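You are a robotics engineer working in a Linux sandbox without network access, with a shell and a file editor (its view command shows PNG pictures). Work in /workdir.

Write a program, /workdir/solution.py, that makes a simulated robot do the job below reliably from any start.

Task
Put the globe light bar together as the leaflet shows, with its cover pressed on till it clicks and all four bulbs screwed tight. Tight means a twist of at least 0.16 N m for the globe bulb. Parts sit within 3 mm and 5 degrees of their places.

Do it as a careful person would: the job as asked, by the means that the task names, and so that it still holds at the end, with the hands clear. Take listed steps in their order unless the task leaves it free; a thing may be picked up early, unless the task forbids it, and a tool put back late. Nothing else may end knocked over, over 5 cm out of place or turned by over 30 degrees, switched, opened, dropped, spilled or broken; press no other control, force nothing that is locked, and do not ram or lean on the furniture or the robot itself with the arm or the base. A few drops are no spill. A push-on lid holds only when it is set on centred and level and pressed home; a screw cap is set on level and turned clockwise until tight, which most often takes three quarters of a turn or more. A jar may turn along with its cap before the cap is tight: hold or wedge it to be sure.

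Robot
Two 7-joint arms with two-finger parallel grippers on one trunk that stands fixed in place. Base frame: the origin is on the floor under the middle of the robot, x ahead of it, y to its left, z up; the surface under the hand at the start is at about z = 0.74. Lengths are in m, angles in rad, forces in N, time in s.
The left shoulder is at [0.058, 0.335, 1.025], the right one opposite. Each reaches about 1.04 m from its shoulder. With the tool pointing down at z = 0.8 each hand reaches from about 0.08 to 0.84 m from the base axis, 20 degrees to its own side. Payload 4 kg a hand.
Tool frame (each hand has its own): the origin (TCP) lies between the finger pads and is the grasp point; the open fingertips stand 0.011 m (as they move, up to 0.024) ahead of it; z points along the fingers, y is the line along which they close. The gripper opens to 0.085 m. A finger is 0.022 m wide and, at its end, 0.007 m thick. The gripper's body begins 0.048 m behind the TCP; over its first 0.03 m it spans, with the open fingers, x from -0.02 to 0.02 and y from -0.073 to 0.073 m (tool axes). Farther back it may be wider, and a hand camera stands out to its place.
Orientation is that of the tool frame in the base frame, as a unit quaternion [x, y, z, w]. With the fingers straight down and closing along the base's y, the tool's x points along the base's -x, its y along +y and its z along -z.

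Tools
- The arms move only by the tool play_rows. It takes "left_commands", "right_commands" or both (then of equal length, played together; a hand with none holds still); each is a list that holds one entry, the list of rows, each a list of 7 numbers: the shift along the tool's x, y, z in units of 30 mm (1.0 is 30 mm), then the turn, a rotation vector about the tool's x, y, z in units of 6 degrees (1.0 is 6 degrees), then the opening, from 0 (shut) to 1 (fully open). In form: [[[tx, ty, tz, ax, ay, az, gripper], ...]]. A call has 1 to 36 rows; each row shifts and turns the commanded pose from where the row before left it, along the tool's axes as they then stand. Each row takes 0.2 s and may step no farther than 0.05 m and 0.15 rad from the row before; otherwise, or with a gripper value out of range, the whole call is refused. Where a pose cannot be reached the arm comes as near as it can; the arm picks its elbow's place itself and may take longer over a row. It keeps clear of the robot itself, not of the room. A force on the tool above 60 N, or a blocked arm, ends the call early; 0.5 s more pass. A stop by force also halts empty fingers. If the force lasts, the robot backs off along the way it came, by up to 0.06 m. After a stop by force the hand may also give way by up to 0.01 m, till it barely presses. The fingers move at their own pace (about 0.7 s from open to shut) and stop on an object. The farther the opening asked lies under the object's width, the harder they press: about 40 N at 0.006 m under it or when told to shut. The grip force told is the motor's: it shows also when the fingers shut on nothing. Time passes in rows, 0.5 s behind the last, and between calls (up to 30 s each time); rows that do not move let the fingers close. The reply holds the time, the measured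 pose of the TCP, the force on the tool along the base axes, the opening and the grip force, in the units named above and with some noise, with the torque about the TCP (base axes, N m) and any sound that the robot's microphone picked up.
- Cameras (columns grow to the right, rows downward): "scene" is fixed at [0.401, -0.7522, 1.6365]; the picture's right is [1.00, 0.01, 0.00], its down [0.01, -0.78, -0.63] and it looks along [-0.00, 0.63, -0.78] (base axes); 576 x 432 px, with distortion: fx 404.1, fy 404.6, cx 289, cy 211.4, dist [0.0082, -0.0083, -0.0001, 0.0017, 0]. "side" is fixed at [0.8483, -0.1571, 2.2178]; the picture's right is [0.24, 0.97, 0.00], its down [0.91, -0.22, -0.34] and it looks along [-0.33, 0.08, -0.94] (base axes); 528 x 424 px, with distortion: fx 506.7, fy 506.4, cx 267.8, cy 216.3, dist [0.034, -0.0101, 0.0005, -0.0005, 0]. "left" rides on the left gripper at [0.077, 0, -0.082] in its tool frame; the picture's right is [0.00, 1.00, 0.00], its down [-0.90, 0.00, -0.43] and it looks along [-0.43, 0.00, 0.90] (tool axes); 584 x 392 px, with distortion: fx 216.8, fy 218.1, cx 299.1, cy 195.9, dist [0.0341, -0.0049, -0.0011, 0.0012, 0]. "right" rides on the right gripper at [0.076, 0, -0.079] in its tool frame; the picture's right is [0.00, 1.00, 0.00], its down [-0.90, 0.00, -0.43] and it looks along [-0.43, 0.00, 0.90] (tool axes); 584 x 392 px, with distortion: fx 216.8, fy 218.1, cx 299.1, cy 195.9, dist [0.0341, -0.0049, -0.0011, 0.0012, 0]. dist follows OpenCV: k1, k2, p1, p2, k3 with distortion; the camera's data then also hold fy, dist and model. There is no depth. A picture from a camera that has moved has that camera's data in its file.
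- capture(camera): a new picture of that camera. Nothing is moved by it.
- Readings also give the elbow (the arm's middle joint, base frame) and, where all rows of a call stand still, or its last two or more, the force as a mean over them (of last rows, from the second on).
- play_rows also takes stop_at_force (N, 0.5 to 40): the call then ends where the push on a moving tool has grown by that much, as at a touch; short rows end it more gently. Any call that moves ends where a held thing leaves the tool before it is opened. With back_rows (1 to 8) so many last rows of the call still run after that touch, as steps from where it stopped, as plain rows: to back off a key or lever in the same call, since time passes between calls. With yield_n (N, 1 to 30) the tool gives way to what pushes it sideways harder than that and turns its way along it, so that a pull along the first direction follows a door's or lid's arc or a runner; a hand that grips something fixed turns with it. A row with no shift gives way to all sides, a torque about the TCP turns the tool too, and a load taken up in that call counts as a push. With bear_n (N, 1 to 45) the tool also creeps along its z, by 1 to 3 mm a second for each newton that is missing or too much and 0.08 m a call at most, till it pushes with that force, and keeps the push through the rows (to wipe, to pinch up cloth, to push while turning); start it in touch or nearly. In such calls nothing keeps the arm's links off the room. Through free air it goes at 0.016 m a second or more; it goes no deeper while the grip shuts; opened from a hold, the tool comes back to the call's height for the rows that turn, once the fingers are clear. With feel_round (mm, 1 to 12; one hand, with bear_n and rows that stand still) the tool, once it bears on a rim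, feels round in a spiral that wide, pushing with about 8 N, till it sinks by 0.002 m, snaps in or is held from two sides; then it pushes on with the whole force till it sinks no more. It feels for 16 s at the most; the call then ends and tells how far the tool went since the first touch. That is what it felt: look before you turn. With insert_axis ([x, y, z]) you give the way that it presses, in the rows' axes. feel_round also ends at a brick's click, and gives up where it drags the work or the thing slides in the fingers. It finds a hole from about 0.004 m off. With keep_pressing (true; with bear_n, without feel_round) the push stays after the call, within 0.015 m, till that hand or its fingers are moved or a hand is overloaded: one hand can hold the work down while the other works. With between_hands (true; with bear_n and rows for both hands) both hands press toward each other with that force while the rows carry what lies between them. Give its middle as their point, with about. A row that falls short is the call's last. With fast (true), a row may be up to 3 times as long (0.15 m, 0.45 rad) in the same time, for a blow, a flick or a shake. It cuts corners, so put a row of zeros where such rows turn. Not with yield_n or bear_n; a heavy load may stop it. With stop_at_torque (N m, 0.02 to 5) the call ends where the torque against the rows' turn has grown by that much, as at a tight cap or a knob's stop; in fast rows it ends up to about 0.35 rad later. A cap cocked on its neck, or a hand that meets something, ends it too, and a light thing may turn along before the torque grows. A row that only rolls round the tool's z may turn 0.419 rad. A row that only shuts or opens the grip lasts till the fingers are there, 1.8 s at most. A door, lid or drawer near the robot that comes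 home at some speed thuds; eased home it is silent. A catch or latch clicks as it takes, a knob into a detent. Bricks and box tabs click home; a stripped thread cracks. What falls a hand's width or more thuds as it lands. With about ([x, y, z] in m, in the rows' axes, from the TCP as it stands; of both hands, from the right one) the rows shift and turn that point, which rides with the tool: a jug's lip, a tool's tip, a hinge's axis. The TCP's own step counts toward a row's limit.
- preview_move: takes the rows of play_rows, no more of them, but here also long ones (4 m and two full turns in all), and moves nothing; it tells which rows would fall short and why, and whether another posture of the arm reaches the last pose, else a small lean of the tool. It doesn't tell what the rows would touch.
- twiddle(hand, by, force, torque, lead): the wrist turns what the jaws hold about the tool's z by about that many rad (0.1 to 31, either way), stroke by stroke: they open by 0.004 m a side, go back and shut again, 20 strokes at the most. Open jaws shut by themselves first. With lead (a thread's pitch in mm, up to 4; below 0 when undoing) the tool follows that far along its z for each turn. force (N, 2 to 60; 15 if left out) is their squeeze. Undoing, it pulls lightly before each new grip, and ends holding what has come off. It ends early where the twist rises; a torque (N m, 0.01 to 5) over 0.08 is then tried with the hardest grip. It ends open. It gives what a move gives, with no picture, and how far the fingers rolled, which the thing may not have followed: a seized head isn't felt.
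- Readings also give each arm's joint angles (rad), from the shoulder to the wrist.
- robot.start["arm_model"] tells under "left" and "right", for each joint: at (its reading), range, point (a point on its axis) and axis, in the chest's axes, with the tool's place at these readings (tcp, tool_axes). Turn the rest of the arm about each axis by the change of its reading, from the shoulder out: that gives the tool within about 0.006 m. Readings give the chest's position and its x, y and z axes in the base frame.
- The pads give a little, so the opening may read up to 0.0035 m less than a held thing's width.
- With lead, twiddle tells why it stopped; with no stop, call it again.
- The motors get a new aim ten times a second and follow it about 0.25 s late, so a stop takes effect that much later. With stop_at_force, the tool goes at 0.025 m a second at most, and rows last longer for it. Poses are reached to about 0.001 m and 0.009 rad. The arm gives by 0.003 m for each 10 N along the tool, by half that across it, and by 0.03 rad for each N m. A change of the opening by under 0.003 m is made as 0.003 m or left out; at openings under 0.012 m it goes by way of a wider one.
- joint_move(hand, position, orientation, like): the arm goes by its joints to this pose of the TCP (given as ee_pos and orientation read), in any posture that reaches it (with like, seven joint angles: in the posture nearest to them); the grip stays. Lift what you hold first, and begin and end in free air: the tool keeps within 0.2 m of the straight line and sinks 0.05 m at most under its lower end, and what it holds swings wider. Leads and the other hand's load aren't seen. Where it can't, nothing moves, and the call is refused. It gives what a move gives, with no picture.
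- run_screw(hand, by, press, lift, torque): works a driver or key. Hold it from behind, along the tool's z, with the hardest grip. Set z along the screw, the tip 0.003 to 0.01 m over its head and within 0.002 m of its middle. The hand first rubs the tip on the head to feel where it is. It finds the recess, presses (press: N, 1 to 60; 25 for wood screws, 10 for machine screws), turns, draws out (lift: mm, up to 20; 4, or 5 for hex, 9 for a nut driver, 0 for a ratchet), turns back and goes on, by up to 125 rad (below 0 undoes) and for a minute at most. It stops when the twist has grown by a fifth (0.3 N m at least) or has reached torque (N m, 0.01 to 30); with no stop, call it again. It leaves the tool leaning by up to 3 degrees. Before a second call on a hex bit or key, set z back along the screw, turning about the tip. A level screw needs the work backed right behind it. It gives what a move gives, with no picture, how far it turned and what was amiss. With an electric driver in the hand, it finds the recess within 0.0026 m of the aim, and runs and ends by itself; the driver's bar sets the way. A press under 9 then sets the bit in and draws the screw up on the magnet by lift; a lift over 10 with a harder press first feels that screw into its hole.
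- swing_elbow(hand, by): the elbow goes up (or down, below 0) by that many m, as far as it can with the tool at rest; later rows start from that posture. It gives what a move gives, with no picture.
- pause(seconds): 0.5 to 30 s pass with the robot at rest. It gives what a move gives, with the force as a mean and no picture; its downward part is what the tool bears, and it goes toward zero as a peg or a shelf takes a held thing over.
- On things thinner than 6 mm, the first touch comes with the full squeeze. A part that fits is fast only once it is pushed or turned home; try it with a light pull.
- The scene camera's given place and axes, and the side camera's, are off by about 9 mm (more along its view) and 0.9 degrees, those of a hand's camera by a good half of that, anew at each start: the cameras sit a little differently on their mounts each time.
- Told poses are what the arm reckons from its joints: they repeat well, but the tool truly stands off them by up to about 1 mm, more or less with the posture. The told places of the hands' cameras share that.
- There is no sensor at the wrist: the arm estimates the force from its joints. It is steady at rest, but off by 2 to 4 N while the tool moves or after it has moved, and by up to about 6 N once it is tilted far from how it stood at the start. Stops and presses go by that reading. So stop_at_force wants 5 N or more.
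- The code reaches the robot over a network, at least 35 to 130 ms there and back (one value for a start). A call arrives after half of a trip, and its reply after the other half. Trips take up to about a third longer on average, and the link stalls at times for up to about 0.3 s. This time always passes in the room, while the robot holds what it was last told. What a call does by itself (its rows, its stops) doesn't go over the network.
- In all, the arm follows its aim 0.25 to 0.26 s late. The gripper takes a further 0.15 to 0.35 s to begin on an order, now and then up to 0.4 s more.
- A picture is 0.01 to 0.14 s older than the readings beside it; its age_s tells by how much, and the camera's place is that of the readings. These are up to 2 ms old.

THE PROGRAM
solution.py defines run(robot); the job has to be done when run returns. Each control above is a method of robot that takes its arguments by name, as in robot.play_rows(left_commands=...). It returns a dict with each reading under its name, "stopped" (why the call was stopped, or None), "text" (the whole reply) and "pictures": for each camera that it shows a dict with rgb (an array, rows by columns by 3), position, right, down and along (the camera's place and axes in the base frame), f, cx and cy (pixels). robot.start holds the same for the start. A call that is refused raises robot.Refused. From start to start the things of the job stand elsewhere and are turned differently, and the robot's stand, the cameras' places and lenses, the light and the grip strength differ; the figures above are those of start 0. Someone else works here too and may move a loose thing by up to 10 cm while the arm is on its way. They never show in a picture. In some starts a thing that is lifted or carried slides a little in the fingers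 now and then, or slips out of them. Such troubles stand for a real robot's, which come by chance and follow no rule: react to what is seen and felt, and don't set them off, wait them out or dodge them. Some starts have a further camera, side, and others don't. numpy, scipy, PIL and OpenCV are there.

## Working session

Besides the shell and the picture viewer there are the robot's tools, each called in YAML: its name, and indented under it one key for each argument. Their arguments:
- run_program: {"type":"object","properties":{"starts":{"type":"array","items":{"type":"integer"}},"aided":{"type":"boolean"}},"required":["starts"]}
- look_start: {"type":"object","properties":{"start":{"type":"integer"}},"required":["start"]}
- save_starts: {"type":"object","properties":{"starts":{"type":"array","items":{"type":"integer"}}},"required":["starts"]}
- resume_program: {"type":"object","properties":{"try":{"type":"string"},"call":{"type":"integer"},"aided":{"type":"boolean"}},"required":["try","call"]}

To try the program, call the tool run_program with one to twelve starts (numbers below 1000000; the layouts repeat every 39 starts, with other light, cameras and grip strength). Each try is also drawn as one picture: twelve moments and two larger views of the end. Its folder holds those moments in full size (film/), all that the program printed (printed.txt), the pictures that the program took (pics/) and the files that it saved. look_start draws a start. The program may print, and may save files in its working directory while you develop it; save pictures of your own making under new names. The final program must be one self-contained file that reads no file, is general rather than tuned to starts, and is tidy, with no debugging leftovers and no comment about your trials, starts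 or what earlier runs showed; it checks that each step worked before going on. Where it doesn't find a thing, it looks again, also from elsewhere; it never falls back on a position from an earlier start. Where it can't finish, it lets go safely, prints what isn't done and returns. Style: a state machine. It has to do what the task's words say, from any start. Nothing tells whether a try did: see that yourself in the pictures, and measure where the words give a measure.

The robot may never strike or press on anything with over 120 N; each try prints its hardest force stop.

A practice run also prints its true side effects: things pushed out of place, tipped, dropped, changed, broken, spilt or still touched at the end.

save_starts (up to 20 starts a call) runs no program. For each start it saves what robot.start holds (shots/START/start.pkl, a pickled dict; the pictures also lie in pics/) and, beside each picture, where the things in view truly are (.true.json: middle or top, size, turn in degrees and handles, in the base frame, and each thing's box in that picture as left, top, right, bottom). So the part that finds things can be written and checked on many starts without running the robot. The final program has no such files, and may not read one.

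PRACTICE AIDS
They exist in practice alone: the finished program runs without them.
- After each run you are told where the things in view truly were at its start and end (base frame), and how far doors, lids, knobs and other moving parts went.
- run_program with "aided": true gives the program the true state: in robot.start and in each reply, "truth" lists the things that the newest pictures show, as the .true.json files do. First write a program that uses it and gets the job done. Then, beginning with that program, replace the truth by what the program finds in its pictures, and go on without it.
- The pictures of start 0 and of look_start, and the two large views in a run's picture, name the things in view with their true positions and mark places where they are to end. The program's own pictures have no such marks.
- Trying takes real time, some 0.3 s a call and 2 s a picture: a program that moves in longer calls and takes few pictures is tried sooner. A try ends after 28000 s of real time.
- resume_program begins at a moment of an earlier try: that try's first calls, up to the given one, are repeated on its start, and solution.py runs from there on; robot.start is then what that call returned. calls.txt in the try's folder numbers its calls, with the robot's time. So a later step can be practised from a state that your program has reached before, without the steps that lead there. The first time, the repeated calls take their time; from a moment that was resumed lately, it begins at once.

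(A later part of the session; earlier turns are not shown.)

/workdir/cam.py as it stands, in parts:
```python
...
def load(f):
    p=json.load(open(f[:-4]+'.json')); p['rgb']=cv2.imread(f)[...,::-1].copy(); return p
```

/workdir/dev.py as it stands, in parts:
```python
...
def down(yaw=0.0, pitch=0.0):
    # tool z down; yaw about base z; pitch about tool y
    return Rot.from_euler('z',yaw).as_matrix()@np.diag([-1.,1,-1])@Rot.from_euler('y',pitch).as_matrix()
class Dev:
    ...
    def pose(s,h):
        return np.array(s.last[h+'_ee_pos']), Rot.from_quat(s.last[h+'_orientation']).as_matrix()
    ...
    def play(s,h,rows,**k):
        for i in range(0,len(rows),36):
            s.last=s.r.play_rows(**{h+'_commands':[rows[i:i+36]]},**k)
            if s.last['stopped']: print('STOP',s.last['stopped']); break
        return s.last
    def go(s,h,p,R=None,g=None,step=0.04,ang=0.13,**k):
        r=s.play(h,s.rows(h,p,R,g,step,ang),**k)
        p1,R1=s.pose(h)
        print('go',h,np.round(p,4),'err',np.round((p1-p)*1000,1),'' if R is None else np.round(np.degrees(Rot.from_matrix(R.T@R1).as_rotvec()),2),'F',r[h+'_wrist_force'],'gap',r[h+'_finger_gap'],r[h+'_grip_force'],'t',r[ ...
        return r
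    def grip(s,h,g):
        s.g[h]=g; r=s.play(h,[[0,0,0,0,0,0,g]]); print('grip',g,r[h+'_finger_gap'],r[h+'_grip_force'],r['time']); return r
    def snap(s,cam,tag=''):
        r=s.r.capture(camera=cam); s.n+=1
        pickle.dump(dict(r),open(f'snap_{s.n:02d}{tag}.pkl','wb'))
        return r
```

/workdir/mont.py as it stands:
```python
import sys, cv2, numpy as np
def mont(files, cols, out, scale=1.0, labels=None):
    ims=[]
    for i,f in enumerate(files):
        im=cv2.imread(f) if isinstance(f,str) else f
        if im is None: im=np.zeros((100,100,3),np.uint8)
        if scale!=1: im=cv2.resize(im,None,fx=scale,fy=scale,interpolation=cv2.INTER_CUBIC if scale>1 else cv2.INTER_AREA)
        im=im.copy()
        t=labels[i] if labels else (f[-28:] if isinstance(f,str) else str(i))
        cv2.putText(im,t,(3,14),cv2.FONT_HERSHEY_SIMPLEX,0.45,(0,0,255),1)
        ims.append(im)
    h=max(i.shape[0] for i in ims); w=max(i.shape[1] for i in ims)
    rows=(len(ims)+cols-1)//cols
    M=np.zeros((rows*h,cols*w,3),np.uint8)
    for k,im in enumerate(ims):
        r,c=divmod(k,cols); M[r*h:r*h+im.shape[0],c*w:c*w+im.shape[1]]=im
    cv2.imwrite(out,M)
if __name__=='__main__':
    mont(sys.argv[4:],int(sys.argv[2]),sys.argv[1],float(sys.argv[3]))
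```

View /workdir/v/a.png

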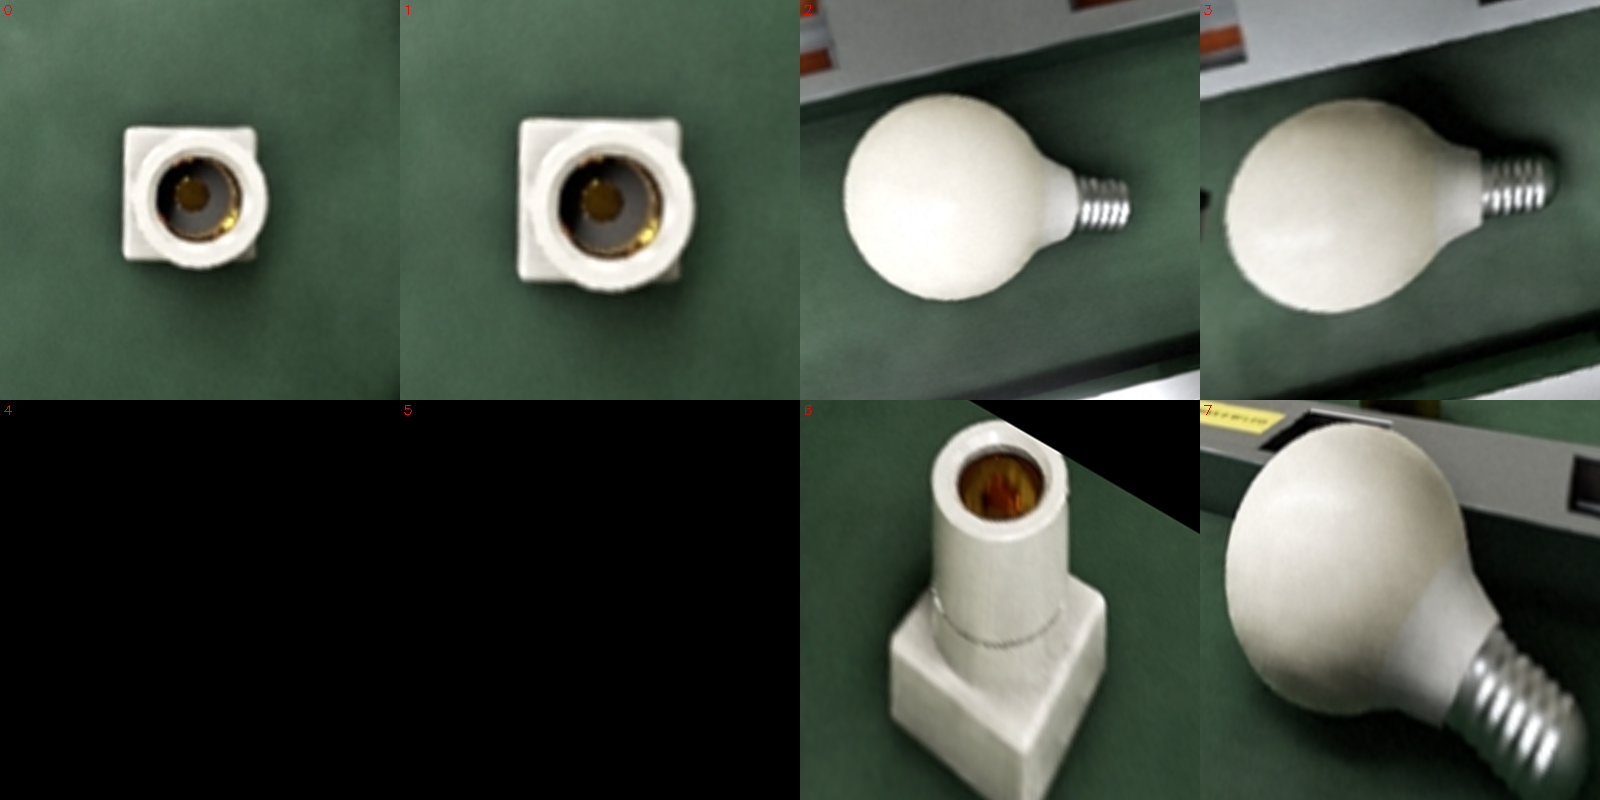

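```bash
cd /workdir; cat >> dev.py <<'E'
    def extra(s,r):
        std=('time','left_','right_','chest','left joints','right joints')
        x=[l for l in r['text'].split('\n') if not l.startswith(std)]
        if x: print('   >>',' | '.join(x)[:500])
    def fine(s,h,p,R=None,n=3):
        for i in range(n):
            p1,R1=s.pose(h)
            if np.abs(p1-p).max()<0.00025: break
            s.go(h,p,R)
E
cat > solution.py <<'E'
import sys; sys.path.insert(0,'/workdir')
from dev import *
def run(robot):
    d=Dev(robot);h='right'
    d.go('left',[0.45,0.40,1.05],down(0))
    p=np.array([.3632,-.4215,.81]);R=down(np.radians(5))
    d.go(h,p,R)
    for i in range(2):
        r=robot.pause(seconds=.5); d.last=r; print(np.round((d.pose(h)[0]-p)*1000,1), r['right_orientation'])
    for i in range(2):
        d.play(h,[[0,0,0,0,0,0,1]]); print('zero',np.round((d.pose(h)[0]-p)*1000,1))
    for i in range(4): d.go(h,p,R)
    for i in range(6):
        d.play(h,[[.01,0,0,0,0,0,1]]); print('+.3',np.round((d.pose(h)[0]-p)*1000,1))
    for i in range(6):
        d.play(h,[[0,.01,0,0,0,0,1]]); print('+.3y',np.round((d.pose(h)[0]-p)*1000,1))
    d.go(h,p,R,g=.55)
    p[2]=.777
    d.go(h,p,R); d.fine(h,p,R); d.snap(h)
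    d.extra(d.grip(h,.2)); d.snap(h)
    p[2]=.84; d.go(h,p,R); d.snap(h)
    q=np.array([.4885,.0016-.1425,.84]);R=down(0)
    d.go(h,q,R); q[2]=.802; d.go(h,q,R); d.fine(h,q,R); d.snap(h)
    q[2]=.775; r=d.go(h,q,R,step=.003,stop_at_force=10); d.extra(r)
    r=d.play(h,[[0,0,0,0,0,0,.2]]*5,bear_n=20); print(d.pose(h)[0],r['right_wrist_force']); d.extra(r)
    d.snap(h)
    d.extra(d.grip(h,.5)); q[2]=.84; d.go(h,q,R); d.snap(h)
E
```

```text
(no output)
```

run_program:
  starts: [0]
  aided: true

```text
start 0: the program ran to its end; ended at 39 s after 44 calls; force stops 0; side effects: none; picture: runs/006_start0/film.png
truly, at the start (base frame, m): porcelain lampholder middle [0.443, 0.448, 0.762], turned 153.0 degrees; brass sleeve middle [0.545, 0.042, 0.753], turned 93.0 degrees; porcelain lampholder middle [0.425, 0.122, 0.762], turned 24.0 degrees; brass sleeve middle [0.685, 0.386, 0.753], turned -73.0 degrees; porcelain lampholder middle [0.363, -0.423, 0.762], turned -175.0 degrees; brass sleeve middle [0.547, -0.051, 0.753], turned 144.0 degrees; porcelain lampholder middle [0.435, -0.487, 0.762], turned 61.0 degrees; brass sleeve middle [0.474, -0.285, 0.753], turned 102.0 degrees; chrome cover middle [0.345, -0.065, 0.75], turned -88.0 degrees; globe bulb middle [0.346, 0.185, 0.76], turned -49.0 degrees; globe bulb middle [0.613, 0.504, 0.76], turned 168.0 degrees; globe bulb middle [0.428, -0.097, 0.76], turned -103.0 degrees; globe bulb middle [0.435, -0.348, 0.76], turned 81.0 degrees; light bar leaflet middle [0.747, 0.055, 0.873], turned -73.0 degrees
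truly, at the end (base frame, m): porcelain lampholder middle [0.443, 0.448, 0.762], turned 153.0 degrees; brass sleeve middle [0.545, 0.042, 0.753], turned 93.0 degrees; porcelain lampholder middle [0.425, 0.122, 0.762], turned 24.0 degrees; brass sleeve middle [0.685, 0.386, 0.753], turned -73.0 degrees; porcelain lampholder middle [0.488, -0.142, 0.766], turned 180.0 degrees; brass sleeve middle [0.547, -0.051, 0.753], turned 144.0 degrees; porcelain lampholder middle [0.435, -0.487, 0.762], turned 61.0 degrees; brass sleeve middle [0.474, -0.285, 0.753], turned 102.0 degrees; chrome cover middle [0.345, -0.065, 0.75], turned -88.0 degrees; globe bulb middle [0.346, 0.185, 0.76], turned -49.0 degrees; globe bulb middle [0.613, 0.504, 0.76], turned 168.0 degrees; globe bulb middle [0.428, -0.097, 0.76], turned -103.0 degrees; globe bulb middle [0.435, -0.348, 0.76], turned 81.0 degrees; light bar leaflet middle [0.747, 0.055, 0.873], turned -73.0 degrees
 -0.16] F [-1.2, -1.6, -0.1] gap 0.0853 0.0 t 9.7
go right [ 0.3632 -0.4215  0.81  ] err [0.5 0.  0. ] [ 0.36 -0.33 -0.16] F [-0.4, -2.2, 0.7] gap 0.0853 0.0 t 10.4
go right [ 0.3632 -0.4215  0.81  ] err [-0.5  0.1 -0.1] [-0.24  0.22  0.41] F [0.7, 0.2, -1.6] gap 0.0853 0.0 t 11.2
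+.3 [-0.5  0.1 -0.2]
+.3 [-0.4  0.  -0.1]
+.3 [-1.4  0.1  0. ]
+.3 [-1.4  0.1  0.1]
+.3 [-1.4  0.1  0.1]
+.3 [-1.4  0.1  0.1]
+.3y [-1.4  0.1  0.1]
+.3y [-1.4  0.1  0.1]
+.3y [-2.   0.7 -0.3]
+.3y [-2.1  0.8 -0.4]
+.3y [-2.1  1.9 -0.3]
+.3y [-2.1  1.8 -0.2]
go right [ 0.3632 -0.4215  0.81  ] err [-0.2 -0.3 -0.4] [-0.24  0.22 -0.16] F [-0.7, -0.5, -0.2] gap 0.0473 0.1 t 21.6
go right [ 0.3632 -0.4215  0.777 ] err [ 0.8 -0.5 -0.4] [ 0.35 -0.21 -0.04] F [0.5, -1.5, 0.3] gap 0.0473 0.0 t 22.4
go right [ 0.3632 -0.4215  0.777 ] err [-1.   0.2  0.6] [-0.24  0.22 -0.16] F [-1.5, -2.1, 0.9] gap 0.0473 0.0 t 23.1
go right [ 0.3632 -0.4215  0.777 ] err [0.3 0.4 0. ] [ 0.35 -0.21  0.3 ] F [1.0, -2.4, 0.3] gap 0.0473 0.0 t 23.9
go right [ 0.3632 -0.4215  0.777 ] err [0.3 0.3 0.3] [-0.1  -0.35 -0.16] F [0.8, -2.4, -2.0] gap 0.0473 0.0 t 24.7
grip 0.2 0.0269 34.6 25.9
go right [ 0.3632 -0.4215  0.84  ] err [-0.3  0.4 -1.9] [-0.22 -0.12 -0.16] F [1.3, -2.6, -1.9] gap 0.0269 34.1 t 26.9
go right [ 0.4885 -0.1409  0.84  ] err [ 1.1 -0.4 -0.8] [ 0.34 -0.11  0.23] F [1.0, -1.3, -2.0] gap 0.0269 34.2 t 29.3
go right [ 0.4885 -0.1409  0.802 ] err [-0.5  0.  -0.7] [-0.23 -0.11 -0.23] F [-0.2, -2.2, -0.1] gap 0.0269 34.2 t 30.1
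go right [ 0.4885 -0.1409  0.802 ] err [0.8 0.  0.7] [-0.23 -0.11  0.23] F [0.0, -2.2, -0.7] gap 0.0269 33.9 t 30.9
go right [ 0.4885 -0.1409  0.802 ] err [-0.6 -0.2  0.4] [0.34 0.34 0.23] F [0.9, -1.1, -1.3] gap 0.0269 34.3 t 31.6
go right [ 0.4885 -0.1409  0.802 ] err [-0.1 -0.5 -0.7] [-0.11 -0.11 -0.34] F [-2.6, -2.8, -0.9] gap 0.0269 34.4 t 32.4
STOP stopped in row 8 (right hand): the force on the tool changed by as much as was asked; the commanded pose now lies on the row's line, as far along as the tool got
go right [ 0.4885 -0.1409  0.775 ] err [ 0.4 -1.4  8.6] [ 0.23  0.   -0.23] F [1.1, -3.5, 3.4] gap 0.0269 34.5 t 34.7
   >> stopped in row 8 (right hand): the force on the tool changed by as much as was asked; the commanded pose now lies on the row's line, as far along as the tool got
[ 0.4889 -0.1423  0.7835] [-3.2, -7.5, 20.0]
grip 0.5 0.0428 0.0 37.9
go right [ 0.4885 -0.1409  0.84  ] err [-0.4  1.8 -7.6] [ 0.   -0.34  0.34] F [-1.9, 0.0, -1.0] gap 0.0428 0.0 t 38.9
```

```bash
cd /workdir; head -9 runs/006_start0/printed.txt | cut -c1-200; python3 - <<'E'
import glob,cv2,pickle
from mont import mont
fs=sorted(glob.glob('runs/006_start0/pics/*right.png'))[1:]
mont([cv2.imread(f)[90:392,140:460] for f in fs],3,'v/a.png',1.8)
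for f in sorted(glob.glob('runs/006_start0/snap*pkl')):
    r=pickle.load(open(f,'rb')); print(r['pictures']['right']['position'],[ (t['centre'],t['yaw']) for t in r['truth'] if t['name'].startswith('porc') and t['centre'][1]<0 and t['yaw']!=61])
E
```

```text
go left [0.45 0.4  1.05] err [-0.3  0.3  0.5] [ 0.23 -0.23  0.  ] F [-0.4, -1.2, -0.9] gap 0.0853 0.0 t 1.6
go right [ 0.3632 -0.4215  0.81  ] err [-0.8  0.3 -0.4] [-0.24  0.22  0.3 ] F [0.2, -1.2, -0.7] gap 0.0853 0.0 t 4.5
[-0.6  0.4  0. ] [-0.041, 0.999, 0.002, -0.002]
[-0.7  0.4 -0.1] [-0.041, 0.999, 0.002, -0.002]
zero [-0.7  0.4 -0.1]
zero [-0.7  0.4 -0.1]
go right [ 0.3632 -0.4215  0.81  ] err [ 0.1  0.6 -0.1] [ 0.24 -0.33 -0.16] F [0.3, -0.7, 0.0] gap 0.0853 0.2 t 8.9
go right [ 0.3632 -0.4215  0.81  ] err [-0.1 -0.9  0.3] [-0.24  0.22 -0.16] F [-1.2, -1.6, -0.1] gap 0.0853 0.0 t 9.7
go right [ 0.3632 -0.4215  0.81  ] err [0.5 0.  0. ] [ 0.36 -0.33 -0.16] F [-0.4, -2.2, 0.7] gap 0.0853 0.0 t 10.4
[ 0.2885 -0.4265  0.8555] [([0.363, -0.423, 0.762], -175.0)]
[ 0.2893 -0.4267  0.8578] [([0.362, -0.422, 0.762], -175.0)]
[ 0.288  -0.4265  0.9165] [([0.362, -0.421, 0.821], -175.0)]
[ 0.413  -0.1402  0.8797] [([0.487, -0.141, 0.784], -180.0)]
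[ 0.4138 -0.1402  0.8621] [([0.488, -0.142, 0.767], 180.0)]
[ 0.4128 -0.1368  0.9103] [([0.488, -0.142, 0.766], 180.0)]
```

View /workdir/v/a.png

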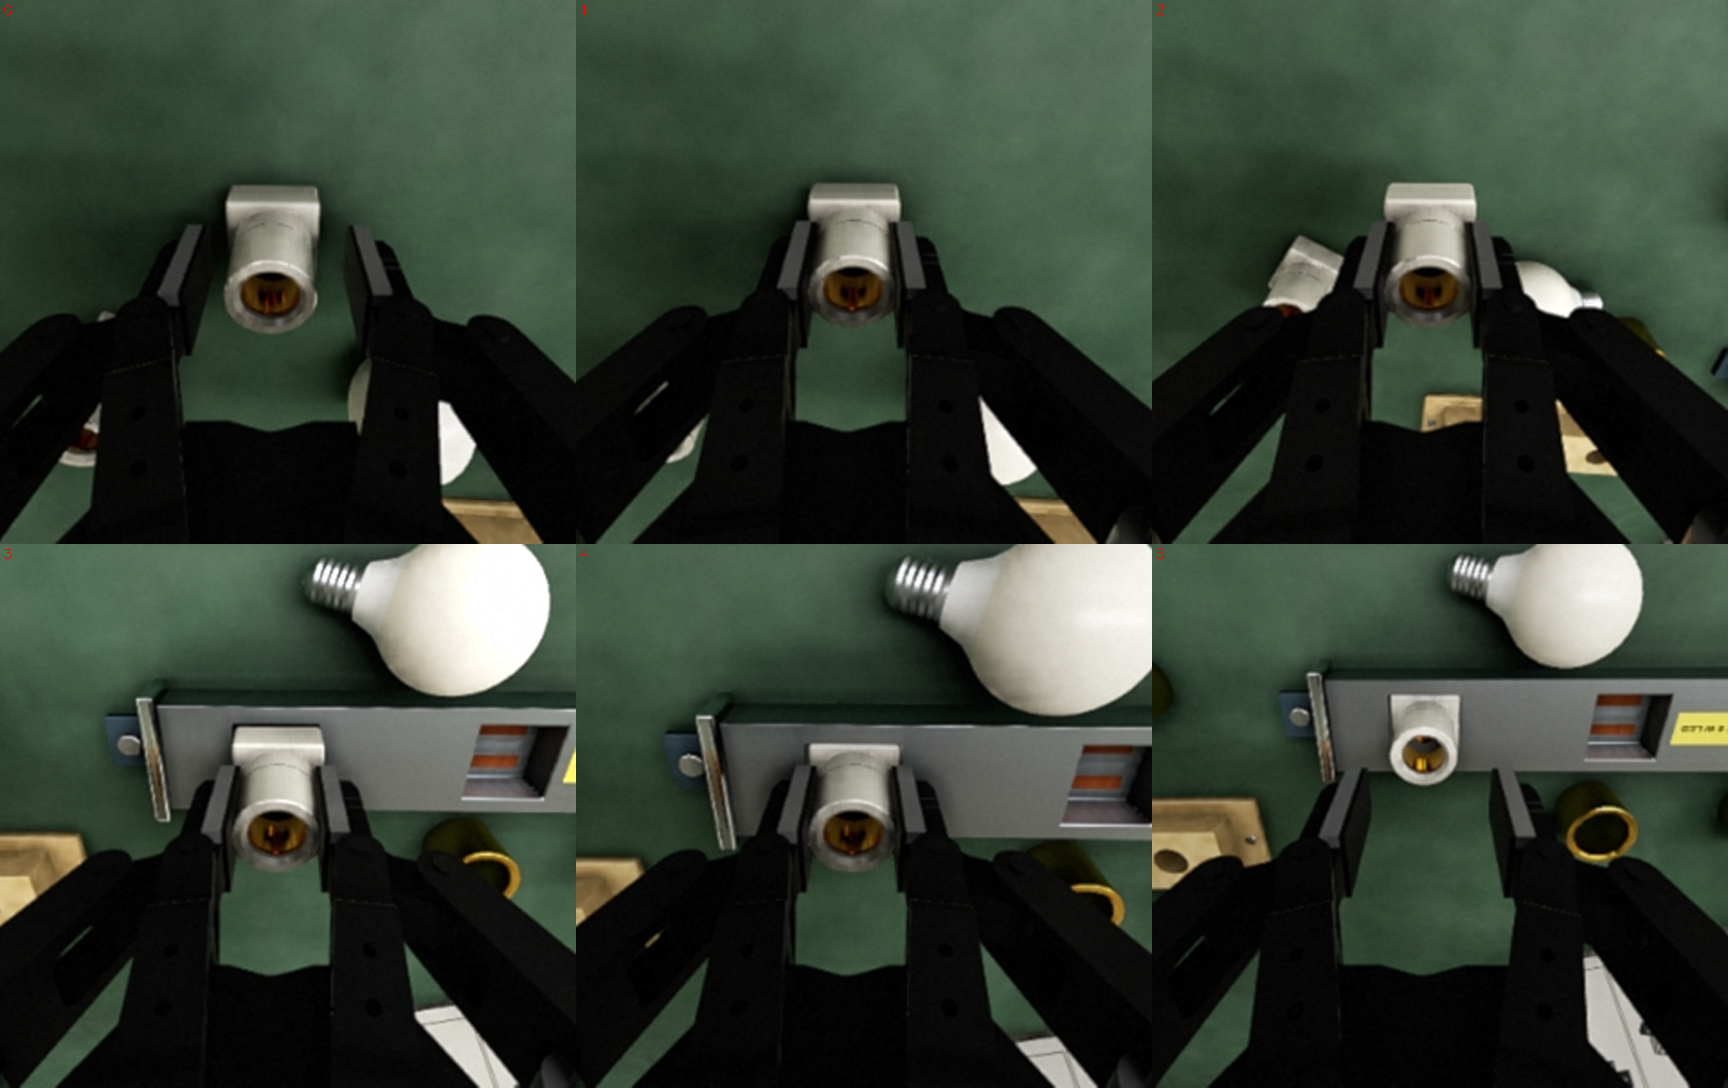

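```bash
cd /workdir; cat > dev.py <<'E'
import numpy as np, pickle, time, sys
from scipy.spatial.transform import Rotation as Rot
LOG=open('log.txt','w')
def log(*a):
    print(*a,file=LOG); LOG.flush()
def down(yaw=0.0, pitch=0.0):
    return Rot.from_euler('z',yaw).as_matrix()@np.diag([-1.,1,-1])@Rot.from_euler('y',pitch).as_matrix()
def f4(p): return ' '.join(f'{v*1000:.1f}' for v in p)
class Arm:
    def __init__(s,robot,h):
        s.r=robot; s.h=h; s.last=robot.start; s.g=min(1,s.last[h+'_finger_gap']/.085); s.sync()
    def pose(s):
        return np.array(s.last[s.h+'_ee_pos']), Rot.from_quat(s.last[s.h+'_orientation']).as_matrix()
    def sync(s): s.p,s.R=s.pose()
    def rows(s,p1,R1,g=None,step=0.04,ang=0.13):
        p0,R0=s.p,s.R; g=s.g if g is None else g; s.g=g
        R1=R0 if R1 is None else R1
        rv=Rot.from_matrix(R0.T@R1).as_rotvec(); d=np.array(p1)-p0
        n=int(max(1,np.ceil(np.linalg.norm(d)/step),np.ceil(np.linalg.norm(rv)/ang)))
        s.p,s.R=np.array(p1,float),R1
        return [[float(v) for v in [*((R0@Rot.from_rotvec(rv*i/n).as_matrix()).T@d/n/0.03),*(np.degrees(rv/n)/6),g]] for i in range(n)]
    def tell(s,tag):
        r=s.last;h=s.h; p,R=s.pose()
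        std=('time','left_','right_','chest','left joints','right joints','stopped in')
        x=[l for l in r['text'].split('\n') if not l.startswith(std)]
        log(h[0],tag,'at',f4(p),'e',f4(p-s.p),'F',r[h+'_wrist_force'],'Tz',r[h+'_ft_torque'][2],'gap',r[h+'_finger_gap'],r[h+'_grip_force'],'t',r['time'],(r['stopped'] or '')[:90],' | '.join(x)[:400])
    def play(s,rows,tag='',**k):
        for i in range(0,len(rows),36):
            s.last=s.r.play_rows(**{s.h+'_commands':[rows[i:i+36]]},**k)
            if s.last['stopped']: break
        if tag is not None: s.tell(tag)
        return s.last
    def go(s,p,R=None,g=None,step=0.04,ang=0.13,tag=None,**k):
        p0=s.p.copy()
        r=s.play(s.rows(p,R,g,step,ang),tag,**k); m,Rm=s.pose()
        if r['stopped']:
            d=s.p-p0; s.p=p0+d*((m-p0)@d)/(d@d)
        elif np.linalg.norm(m-s.p)>.002 and not k:
            if tag is None: s.tell('off')
            s.p=m
            if Rot.from_matrix(Rm.T@s.R).magnitude()>.02: s.R=Rm
        return r
    def up(s,dz,**k): return s.go(s.p+[0,0,dz],**k)
    def grip(s,gap,tag='grip'):
        s.g=gap/.085; return s.play([[0,0,0,0,0,0,s.g]],tag)
    def bear(s,n,rows=5,**k):
        return s.play([[0,0,0,0,0,0,s.g]]*rows,f'bear{n}',bear_n=n,**k)
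    def truth(s,name,near):
        T=[]
        for cam in (s.h,'scene','side'):
            T=[t for t in s.r.capture(camera=cam)['truth'] if name in t['name'] and np.linalg.norm(np.array(t['centre'])[:2]-near[:2])<.04]
            if T: break
        t=min(T,key=lambda t:np.linalg.norm(np.array(t['centre'])[:2]-near[:2]))
        log('   truth',name,t['centre'],t['yaw'],t['tilt']); return t
E
cat > solution.py <<'E'
import sys; sys.path.insert(0,'/workdir')
from dev import *
def run(robot):
    L,R=Arm(robot,'left'),Arm(robot,'right')
    L.go([.45,.40,1.0],down(0))
    for a,xy,yaw,k,off in((R,[.363,-.4215],5,-1.5,[.001,0]),(R,[.435,-.485],-29,-.5,[.002,.001]),(L,[.425,.122],24,.5,[0,0]),(L,[.443,.448],63,1.5,[.003,-.002])):
        if a is L and k==.5: R.go([.45,-.4,1.0],down(0))
        a.go([*xy,.87],down(np.radians(yaw)),g=.6); a.go([*xy,.785],tag='down'); a.grip(.017)
        a.up(.06)
        q=np.array([.488,.095*k,.814]); a.go(q+[0,0,.035],down(0)); a.go(q,tag='over')
        t=a.truth('porc',q); e=q-t['centre']; e[2]=0
        a.go(a.p+e+[*off,0],tag='corr'); a.truth('porc',q)
        r=a.up(-.03,step=.003,stop_at_force=8,tag='touch'); a.truth('porc',q)
        if a.pose()[0][2]>.795:
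            a.bear(10,rows=3,feel_round=4); a.truth('porc',q)
        a.grip(.045); a.up(.07,tag='up'); a.truth('porc',q)
    L.go([.45,.40,1.0],down(0))
    a=R
    a.go([.345,-.0635,.87],down(np.radians(-88.5)),g=1); a.go([.345,-.0635,.766],tag='down'); robot.capture(camera='right')
E
```

```text
(no output)
```

run_program:
  starts: [0]
  aided: true

```text
start 0: the program ran to its end; ended at 101 s after 66 calls; force stops 0; side effects: none; picture: runs/007_start0/film.png
truly, at the start (base frame, m): porcelain lampholder middle [0.443, 0.448, 0.762], turned 153.0 degrees; brass sleeve middle [0.545, 0.042, 0.753], turned 93.0 degrees; porcelain lampholder middle [0.425, 0.122, 0.762], turned 24.0 degrees; brass sleeve middle [0.685, 0.386, 0.753], turned -73.0 degrees; porcelain lampholder middle [0.363, -0.423, 0.762], turned -175.0 degrees; brass sleeve middle [0.547, -0.051, 0.753], turned 144.0 degrees; porcelain lampholder middle [0.435, -0.487, 0.762], turned 61.0 degrees; brass sleeve middle [0.474, -0.285, 0.753], turned 102.0 degrees; chrome cover middle [0.345, -0.065, 0.75], turned -88.0 degrees; globe bulb middle [0.346, 0.185, 0.76], turned -49.0 degrees; globe bulb middle [0.613, 0.504, 0.76], turned 168.0 degrees; globe bulb middle [0.428, -0.097, 0.76], turned -103.0 degrees; globe bulb middle [0.435, -0.348, 0.76], turned 81.0 degrees; light bar leaflet middle [0.747, 0.055, 0.873], turned -73.0 degrees
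truly, at the end (base frame, m): porcelain lampholder middle [0.488, 0.142, 0.766], turned 89.0 degrees; brass sleeve middle [0.545, 0.042, 0.753], turned 93.0 degrees; porcelain lampholder middle [0.488, 0.048, 0.766], turned 0.0 degrees; brass sleeve middle [0.685, 0.386, 0.753], turned -73.0 degrees; porcelain lampholder middle [0.488, -0.143, 0.766], turned 180.0 degrees; brass sleeve middle [0.547, -0.051, 0.753], turned 144.0 degrees; porcelain lampholder middle [0.483, -0.048, 0.77], turned 89.0 degrees; brass sleeve middle [0.474, -0.285, 0.753], turned 102.0 degrees; chrome cover middle [0.345, -0.065, 0.75], turned -88.0 degrees; globe bulb middle [0.346, 0.185, 0.76], turned -49.0 degrees; globe bulb middle [0.613, 0.504, 0.76], turned 168.0 degrees; globe bulb middle [0.428, -0.097, 0.76], turned -103.0 degrees; globe bulb middle [0.435, -0.348, 0.76], turned 81.0 degrees; light bar leaflet middle [0.747, 0.055, 0.873], turned -73.0 degrees
```

```bash
cd /workdir; cat runs/007*/log.txt; tail -2 runs/007*/calls.txt
```

```text
r down at 362.2 -421.3 784.7 e -0.8 0.2 -0.3 F [-0.8, -1.2, 1.1] Tz 0.03 gap 0.0513 0.0 t 6.1  
r grip at 362.7 -421.0 785.0 e -0.3 0.5 0.0 F [-0.4, -1.2, 0.4] Tz 0.1 gap 0.0269 33.9 t 7.4  
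r over at 488.0 -141.9 814.2 e 0.0 0.6 0.2 F [0.6, 0.1, -2.2] Tz -0.07 gap 0.0269 33.6 t 11.5  
   truth porc [0.487, -0.142, 0.791] 180.0 0
r corr at 489.5 -142.3 813.5 e -0.5 0.7 -0.5 F [0.2, -1.2, -0.7] Tz -0.01 gap 0.0269 34.3 t 12.3  
   truth porc [0.489, -0.142, 0.791] 180.0 0
r touch at 488.9 -142.7 789.0 e -1.1 0.3 5.0 F [-0.2, 0.8, 1.7] Tz 0.03 gap 0.0269 33.9 t 15.2 stopped in row 11 (right hand): the force on the tool changed by as much as was asked; the 
   truth porc [0.488, -0.143, 0.766] 180.0 0
r grip at 490.0 -142.6 788.7 e 0.0 0.4 -0.3 F [-0.8, -0.3, 0.1] Tz -0.07 gap 0.0449 0.0 t 16.4  
r up at 490.0 -143.3 860.0 e 0.0 -0.3 1.0 F [-1.3, -1.4, -0.7] Tz -0.11 gap 0.0449 0.1 t 17.4  
   truth porc [0.488, -0.143, 0.766] 180.0 0
r down at 435.1 -483.8 784.7 e 0.1 1.2 -0.3 F [0.9, -2.4, 1.1] Tz -0.03 gap 0.0507 0.0 t 21.9  
r grip at 435.1 -484.9 784.9 e 0.1 0.1 -0.1 F [0.9, -2.8, 0.7] Tz -0.01 gap 0.0269 35.2 t 24.0  
r over at 487.4 -46.9 813.1 e -0.6 0.6 -0.9 F [0.4, -2.1, 0.9] Tz -0.07 gap 0.0269 35.7 t 28.9  
   truth porc [0.488, -0.047, 0.791] 90.0 0
r corr at 489.3 -47.0 812.8 e -0.7 0.0 -1.2 F [-0.4, -0.6, 0.2] Tz 0.14 gap 0.0269 35.7 t 29.8  
   truth porc [0.49, -0.047, 0.79] 90.0 0
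r touch at 490.0 -46.7 805.0 e 0.0 0.3 21.0 F [0.5, -1.9, 1.5] Tz 0.07 gap 0.0269 35.6 t 31.7 stopped in row 6 (right hand): the force on the tool changed by as much as was asked; the  
   truth porc [0.491, -0.047, 0.782] 90.0 0
r bear10 at 491.4 -49.6 802.8 e 1.4 -2.6 -2.2 F [-1.0, 3.7, 10.0] Tz 0.12 gap 0.0269 35.8 t 48.9  the right tool went since the first touch: [0.0015, -0.0033, -0.0021]
   truth porc [0.493, -0.049, 0.781] 90.0 12
r grip at 491.0 -49.5 802.7 e 1.0 -2.5 -2.3 F [-0.7, -1.5, 0.4] Tz 0.04 gap 0.0449 0.0 t 50.5  
r up at 491.2 -57.8 866.2 e 1.2 -10.8 -8.8 F [0.8, -2.3, -1.0] Tz 0.15 gap 0.0449 0.1 t 51.7  
   truth porc [0.483, -0.048, 0.77] 89.0 46
r off at 447.6 -399.4 1001.5 e -2.4 0.6 1.5 F [1.5, -2.3, -0.5] Tz -0.09 gap 0.0449 0.1 t 54.3  
l down at 424.7 122.7 786.1 e -0.3 0.7 1.1 F [0.0, -2.2, 0.3] Tz 0.12 gap 0.0513 0.1 t 58.5  
l grip at 424.9 122.2 786.0 e -0.1 0.2 1.0 F [-0.2, -0.3, 3.5] Tz 0.05 gap 0.0269 34.3 t 60.6  
l over at 487.1 47.2 814.1 e -0.9 -0.3 0.1 F [-0.6, -0.6, 0.0] Tz 0.07 gap 0.0269 33.8 t 63.7  
   truth porc [0.487, 0.047, 0.79] 0.0 0
l corr at 488.1 48.0 813.7 e -0.9 0.0 -0.3 F [-0.4, -0.7, 0.0] Tz -0.01 gap 0.0269 34.1 t 64.6  
   truth porc [0.488, 0.048, 0.79] 0.0 0
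l touch at 488.6 47.6 789.9 e -0.4 -0.4 5.9 F [-0.9, -0.6, 1.5] Tz 0.01 gap 0.0269 33.9 t 67.6 stopped in row 11 (left hand): the force on the tool changed by as much as was asked; the  
   truth porc [0.488, 0.048, 0.766] 0.0 0
l grip at 488.7 47.5 789.8 e -0.3 -0.5 -0.1 F [-1.1, -0.8, 0.6] Tz 0.04 gap 0.0449 0.0 t 68.8  
l up at 488.8 48.1 860.1 e -0.2 0.1 0.2 F [0.2, -0.4, 0.1] Tz -0.06 gap 0.0449 0.0 t 69.8  
   truth porc [0.488, 0.048, 0.766] 0.0 0
l down at 442.8 447.8 784.7 e -0.2 -0.2 -0.3 F [-0.8, 0.1, 0.4] Tz 0.1 gap 0.0507 0.1 t 75.3  
l grip at 442.8 448.8 784.9 e -0.2 0.8 -0.1 F [-0.4, 0.2, 0.5] Tz 0.12 gap 0.0269 35.3 t 76.6  
l over at 487.4 142.7 813.5 e -0.6 0.2 -0.5 F [-0.4, -0.5, 1.5] Tz 0.04 gap 0.0269 35.9 t 80.7  
   truth porc [0.487, 0.143, 0.791] 90.0 0
l corr at 492.0 140.5 813.8 e 0.0 0.5 -0.2 F [-0.7, -0.8, 0.2] Tz 0.05 gap 0.0269 35.9 t 81.6  
   truth porc [0.491, 0.14, 0.791] 90.0 0
l touch at 491.7 140.7 804.7 e -0.3 0.7 20.7 F [-0.2, -1.5, 2.3] Tz 0.11 gap 0.0269 36.3 t 83.4 stopped in row 6 (left hand): the force on the tool changed by as much as was asked; the c 
   truth porc [0.491, 0.14, 0.782] 90.0 0
l bear10 at 488.1 142.3 788.5 e -3.9 2.3 -16.2 F [0.1, -0.9, 2.7] Tz 0.08 gap 0.0269 35.5 t 91.3 stopped in row 3 (left hand): it sank and bears again, or is held from two sides; the comm the left tool went since the first touch: [-0.0039, 0.0017, -0.0161]
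   truth porc [0.488, 0.142, 0.766] 89.0 0
l grip at 488.1 142.3 788.5 e -3.9 2.3 -16.2 F [-0.1, -1.1, 2.4] Tz 0.08 gap 0.0449 0.1 t 92.5  
l up at 488.2 141.6 858.0 e -3.8 1.6 -16.7 F [0.7, -0.6, 0.4] Tz -0.04 gap 0.0449 0.0 t 94.3  
   truth porc [0.488, 0.142, 0.766] 89.0 0
r off at 346.5 -62.5 866.8 e 1.5 1.0 -3.2 F [-1.3, -2.4, 1.0] Tz 0.03 gap 0.0847 0.2 t 99.5  
r down at 345.2 -64.3 766.6 e 0.2 -0.8 0.6 F [1.4, -1.4, -0.5] Tz 0.07 gap 0.0847 0.0 t 100.7  
65 100.7 s play_rows
66 100.7 s capture
```

```bash
cd /workdir; cat > solution.py <<'E'
import sys; sys.path.insert(0,'/workdir')
from dev import *
def run(robot):
    L,R=Arm(robot,'left'),Arm(robot,'right')
    L.go([.45,.40,1.0],down(0))
    for a,xy,yaw,k,off in((R,[.363,-.4215],5,-1.5,[0,0]),(R,[.435,-.485],-29,-.5,[0,0]),(L,[.425,.122],24,.5,[0,0]),(L,[.443,.448],63,1.5,[0,0])):
        if a is L and k==.5: R.go([.45,-.4,1.0],down(0))
        a.go([*xy,.87],down(np.radians(yaw)),g=.6); a.go([*xy,.785]); a.grip(.017,None)
        a.up(.06)
        q=np.array([.4884,.095*k,.814]); a.go(q+[0,0,.035],down(0)); a.go(q)
        r=a.up(-.03,step=.003,stop_at_force=8,tag='touch')
        a.grip(.045,None); a.up(.07)
    L.go([.45,.40,1.0],down(0))
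    a=R
    a.go([.345,-.0635,.87],down(np.radians(-88.5)),g=1); a.go([.345,-.0635,.766],tag='down'); a.grip(.045)
    a.up(.07,tag='up'); a.truth('cover',a.p)
    q=np.array([.488,0,.836]); a.go(q,down(np.radians(-90))); q[2]=.822; a.go(q,tag='over'); t=a.truth('cover',q)
    e=q-t['centre']; e[2]=0; a.go(a.p+e,tag='corr'); a.truth('cover',q)
    a.up(-.06,step=.003,stop_at_force=8,tag='touch'); a.truth('cover',q)
    a.up(-.015,step=.002,stop_at_force=20,tag='touch20'); a.truth('cover',q)
    a.up(-.02,step=.002,stop_at_force=40,tag='touch40'); a.truth('cover',q)
    a.grip(.08); a.up(.07,tag='up'); a.truth('cover',q)
    a.go(a.p,down(0));robot.capture(camera='right')
E
```

```text
(no output)
```

run_program:
  starts: [0]
  aided: true

```text
start 0: the program ran to its end; ended at 96 s after 60 calls; force stops 0; side effects: none; picture: runs/008_start0/film.png
truly, at the start (base frame, m): porcelain lampholder middle [0.443, 0.448, 0.762], turned 153.0 degrees; brass sleeve middle [0.545, 0.042, 0.753], turned 93.0 degrees; porcelain lampholder middle [0.425, 0.122, 0.762], turned 24.0 degrees; brass sleeve middle [0.685, 0.386, 0.753], turned -73.0 degrees; porcelain lampholder middle [0.363, -0.423, 0.762], turned -175.0 degrees; brass sleeve middle [0.547, -0.051, 0.753], turned 144.0 degrees; porcelain lampholder middle [0.435, -0.487, 0.762], turned 61.0 degrees; brass sleeve middle [0.474, -0.285, 0.753], turned 102.0 degrees; chrome cover middle [0.345, -0.065, 0.75], turned -88.0 degrees; globe bulb middle [0.346, 0.185, 0.76], turned -49.0 degrees; globe bulb middle [0.613, 0.504, 0.76], turned 168.0 degrees; globe bulb middle [0.428, -0.097, 0.76], turned -103.0 degrees; globe bulb middle [0.435, -0.348, 0.76], turned 81.0 degrees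; light bar leaflet middle [0.747, 0.055, 0.873], turned -73.0 degrees
truly, at the end (base frame, m): porcelain lampholder middle [0.488, 0.143, 0.766], turned 90.0 degrees; brass sleeve middle [0.545, 0.042, 0.753], turned 93.0 degrees; porcelain lampholder middle [0.406, 0.113, 0.762], turned 33.0 degrees; brass sleeve middle [0.685, 0.386, 0.753], turned -73.0 degrees; porcelain lampholder middle [0.488, -0.142, 0.766], turned 180.0 degrees; brass sleeve middle [0.547, -0.051, 0.753], turned 144.0 degrees; porcelain lampholder middle [0.488, -0.047, 0.766], turned 90.0 degrees; brass sleeve middle [0.474, -0.285, 0.753], turned 102.0 degrees; chrome cover middle [0.488, 0.001, 0.763], turned -90.0 degrees; globe bulb middle [0.346, 0.185, 0.76], turned -49.0 degrees; globe bulb middle [0.613, 0.504, 0.76], turned 168.0 degrees; globe bulb middle [0.428, -0.097, 0.76], turned -103.0 degrees; globe bulb middle [0.435, -0.348, 0.76], turned 81.0 degrees; light bar leaflet middle [0.747, 0.055, 0.873], turned -73.0 degrees
```

```bash
cd /workdir; cat runs/008*/log.txt; tail -2 runs/008*/calls.txt; python3 - <<'E'
import glob,cv2,pickle
from mont import mont
fs=sorted(glob.glob('runs/008_start0/pics/*right.png'))[1:]
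mont([fs[i] for i in (0,2,3,5,6,7)],3,'v/a.png',1)
E
```

```text
r touch at 487.7 -142.0 789.0 e -0.7 0.5 5.0 F [-1.9, -0.2, 1.8] Tz 0.13 gap 0.0269 34.1 t 13.9 stopped in row 11 (right hand): the force on the tool changed by as much as was asked; the 
r touch at 487.9 -47.3 803.1 e -0.5 0.2 19.1 F [-0.8, -1.3, 0.3] Tz 0.02 gap 0.0269 35.9 t 27.8 stopped in row 7 (right hand): the force on the tool changed by as much as was asked; the  
l off at 425.4 122.5 788.0 e 0.4 0.5 3.0 F [1.3, -2.7, 4.9] Tz 0.1 gap 0.0547 2.0 t 36.7  
l off at 424.5 121.5 845.3 e -0.9 -1.0 -2.7 F [-0.7, -0.4, 0.3] Tz 0.14 gap 0.0299 25.1 t 44.0  
l touch at 488.6 47.8 783.9 e 0.2 0.3 -0.1 F [0.3, -1.7, 1.3] Tz 0.21 gap 0.0299 25.0 t 49.1  
l touch at 488.4 142.8 790.1 e 0.0 0.3 6.1 F [0.0, -0.9, 1.8] Tz 0.02 gap 0.0269 33.3 t 65.9 stopped in row 11 (left hand): the force on the tool changed by as much as was asked; the  
r down at 344.3 -64.0 767.2 e -0.7 -0.5 1.2 F [-0.9, -2.2, 0.6] Tz -0.01 gap 0.0847 0.0 t 75.1  
r grip at 344.1 -64.0 767.3 e -0.9 -0.5 1.3 F [-1.3, -1.8, 1.1] Tz 0.1 gap 0.0561 39.9 t 76.5  
r up at 344.2 -64.1 837.3 e -0.8 -0.6 1.3 F [0.1, -2.5, -2.3] Tz -0.1 gap 0.0561 39.7 t 77.4  
   truth cover [0.344, -0.065, 0.82] -89.0 0
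r over at 487.4 -0.6 823.1 e -0.6 -0.6 1.1 F [-0.3, -1.0, 0.3] Tz 0.03 gap 0.0561 39.8 t 79.9  
   truth cover [0.487, -0.002, 0.806] -90.0 0
r corr at 488.2 1.5 822.7 e -0.8 -0.5 0.7 F [-0.6, -1.4, -2.0] Tz 0.14 gap 0.0561 39.9 t 80.7  
   truth cover [0.488, 0.001, 0.806] -90.0 0
r touch at 488.3 1.7 780.0 e -0.7 -0.3 18.0 F [-1.0, -3.2, 0.4] Tz 0.02 gap 0.0561 40.2 t 84.8 stopped in row 17 (right hand): the force on the tool changed by as much as was asked; the 
   truth cover [0.489, 0.001, 0.763] -90.0 3
r touch20 at 488.8 2.6 779.7 e -0.2 0.6 14.7 F [-0.8, -2.2, 0.8] Tz 0.1 gap 0.0561 40.1 t 87.0 stopped in row 8 (right hand): the force on the tool changed by as much as was asked; the  
   truth cover [0.489, 0.002, 0.763] -90.0 3
r touch40 at 489.1 3.4 772.7 e 0.1 1.4 13.0 F [-4.5, -3.9, 23.5] Tz 0.09 gap 0.0561 39.4 t 89.8  
   truth cover [0.489, 0.002, 0.763] -90.0 3
r grip at 488.6 3.0 772.7 e -0.4 1.0 13.0 F [-1.1, -0.8, 0.9] Tz 0.05 gap 0.0802 0.1 t 92.1  
r up at 488.5 1.9 830.0 e -0.5 -0.1 0.3 F [0.7, -1.3, 0.0] Tz -0.05 gap 0.0802 0.1 t 93.0  
   truth cover [0.488, 0.001, 0.763] -90.0 3
59 96.3 s play_rows
60 96.3 s capture
```

View /workdir/v/a.png

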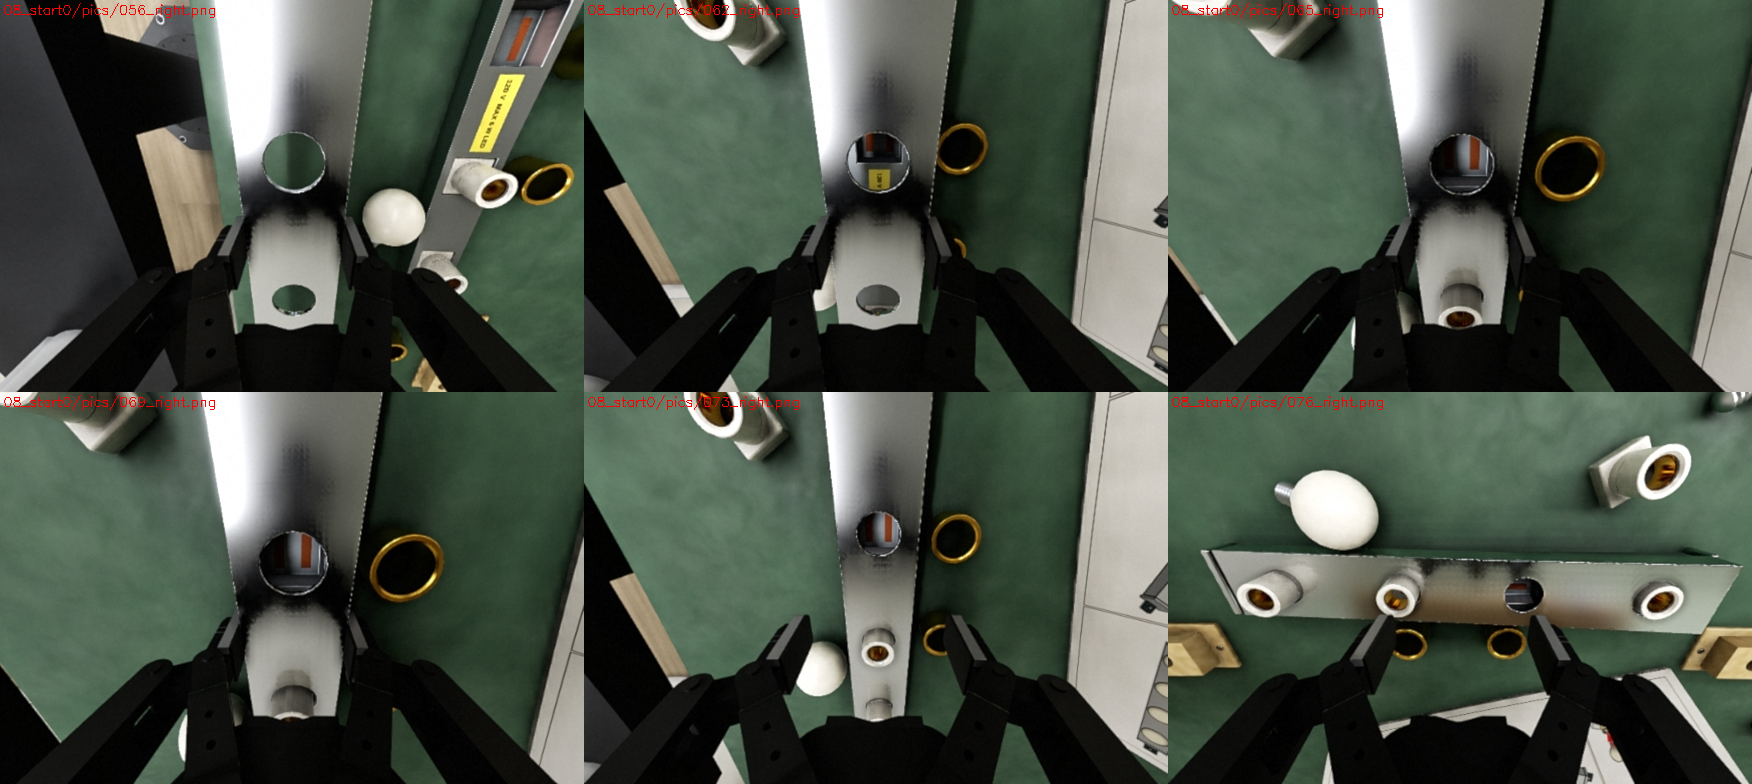

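```bash
cd /workdir; ls runs/008*/film; python3 - <<'E'
import glob,cv2,pickle
from mont import mont
fs=sorted(glob.glob('runs/008_start0/film/*.png'))
print(cv2.imread(fs[0]).shape)
mont([cv2.imread(fs[i]) for i in (0,3,4,5,6,7)],3,'v/a.png',1)
E
```

```text
00_0s.png
01_11s.png
02_16s.png
03_28s.png
04_36s.png
05_49s.png
06_55s.png
07_69s.png
08_74s.png
09_85s.png
10_90s.png
11_96s.png
(400, 640, 3)
```

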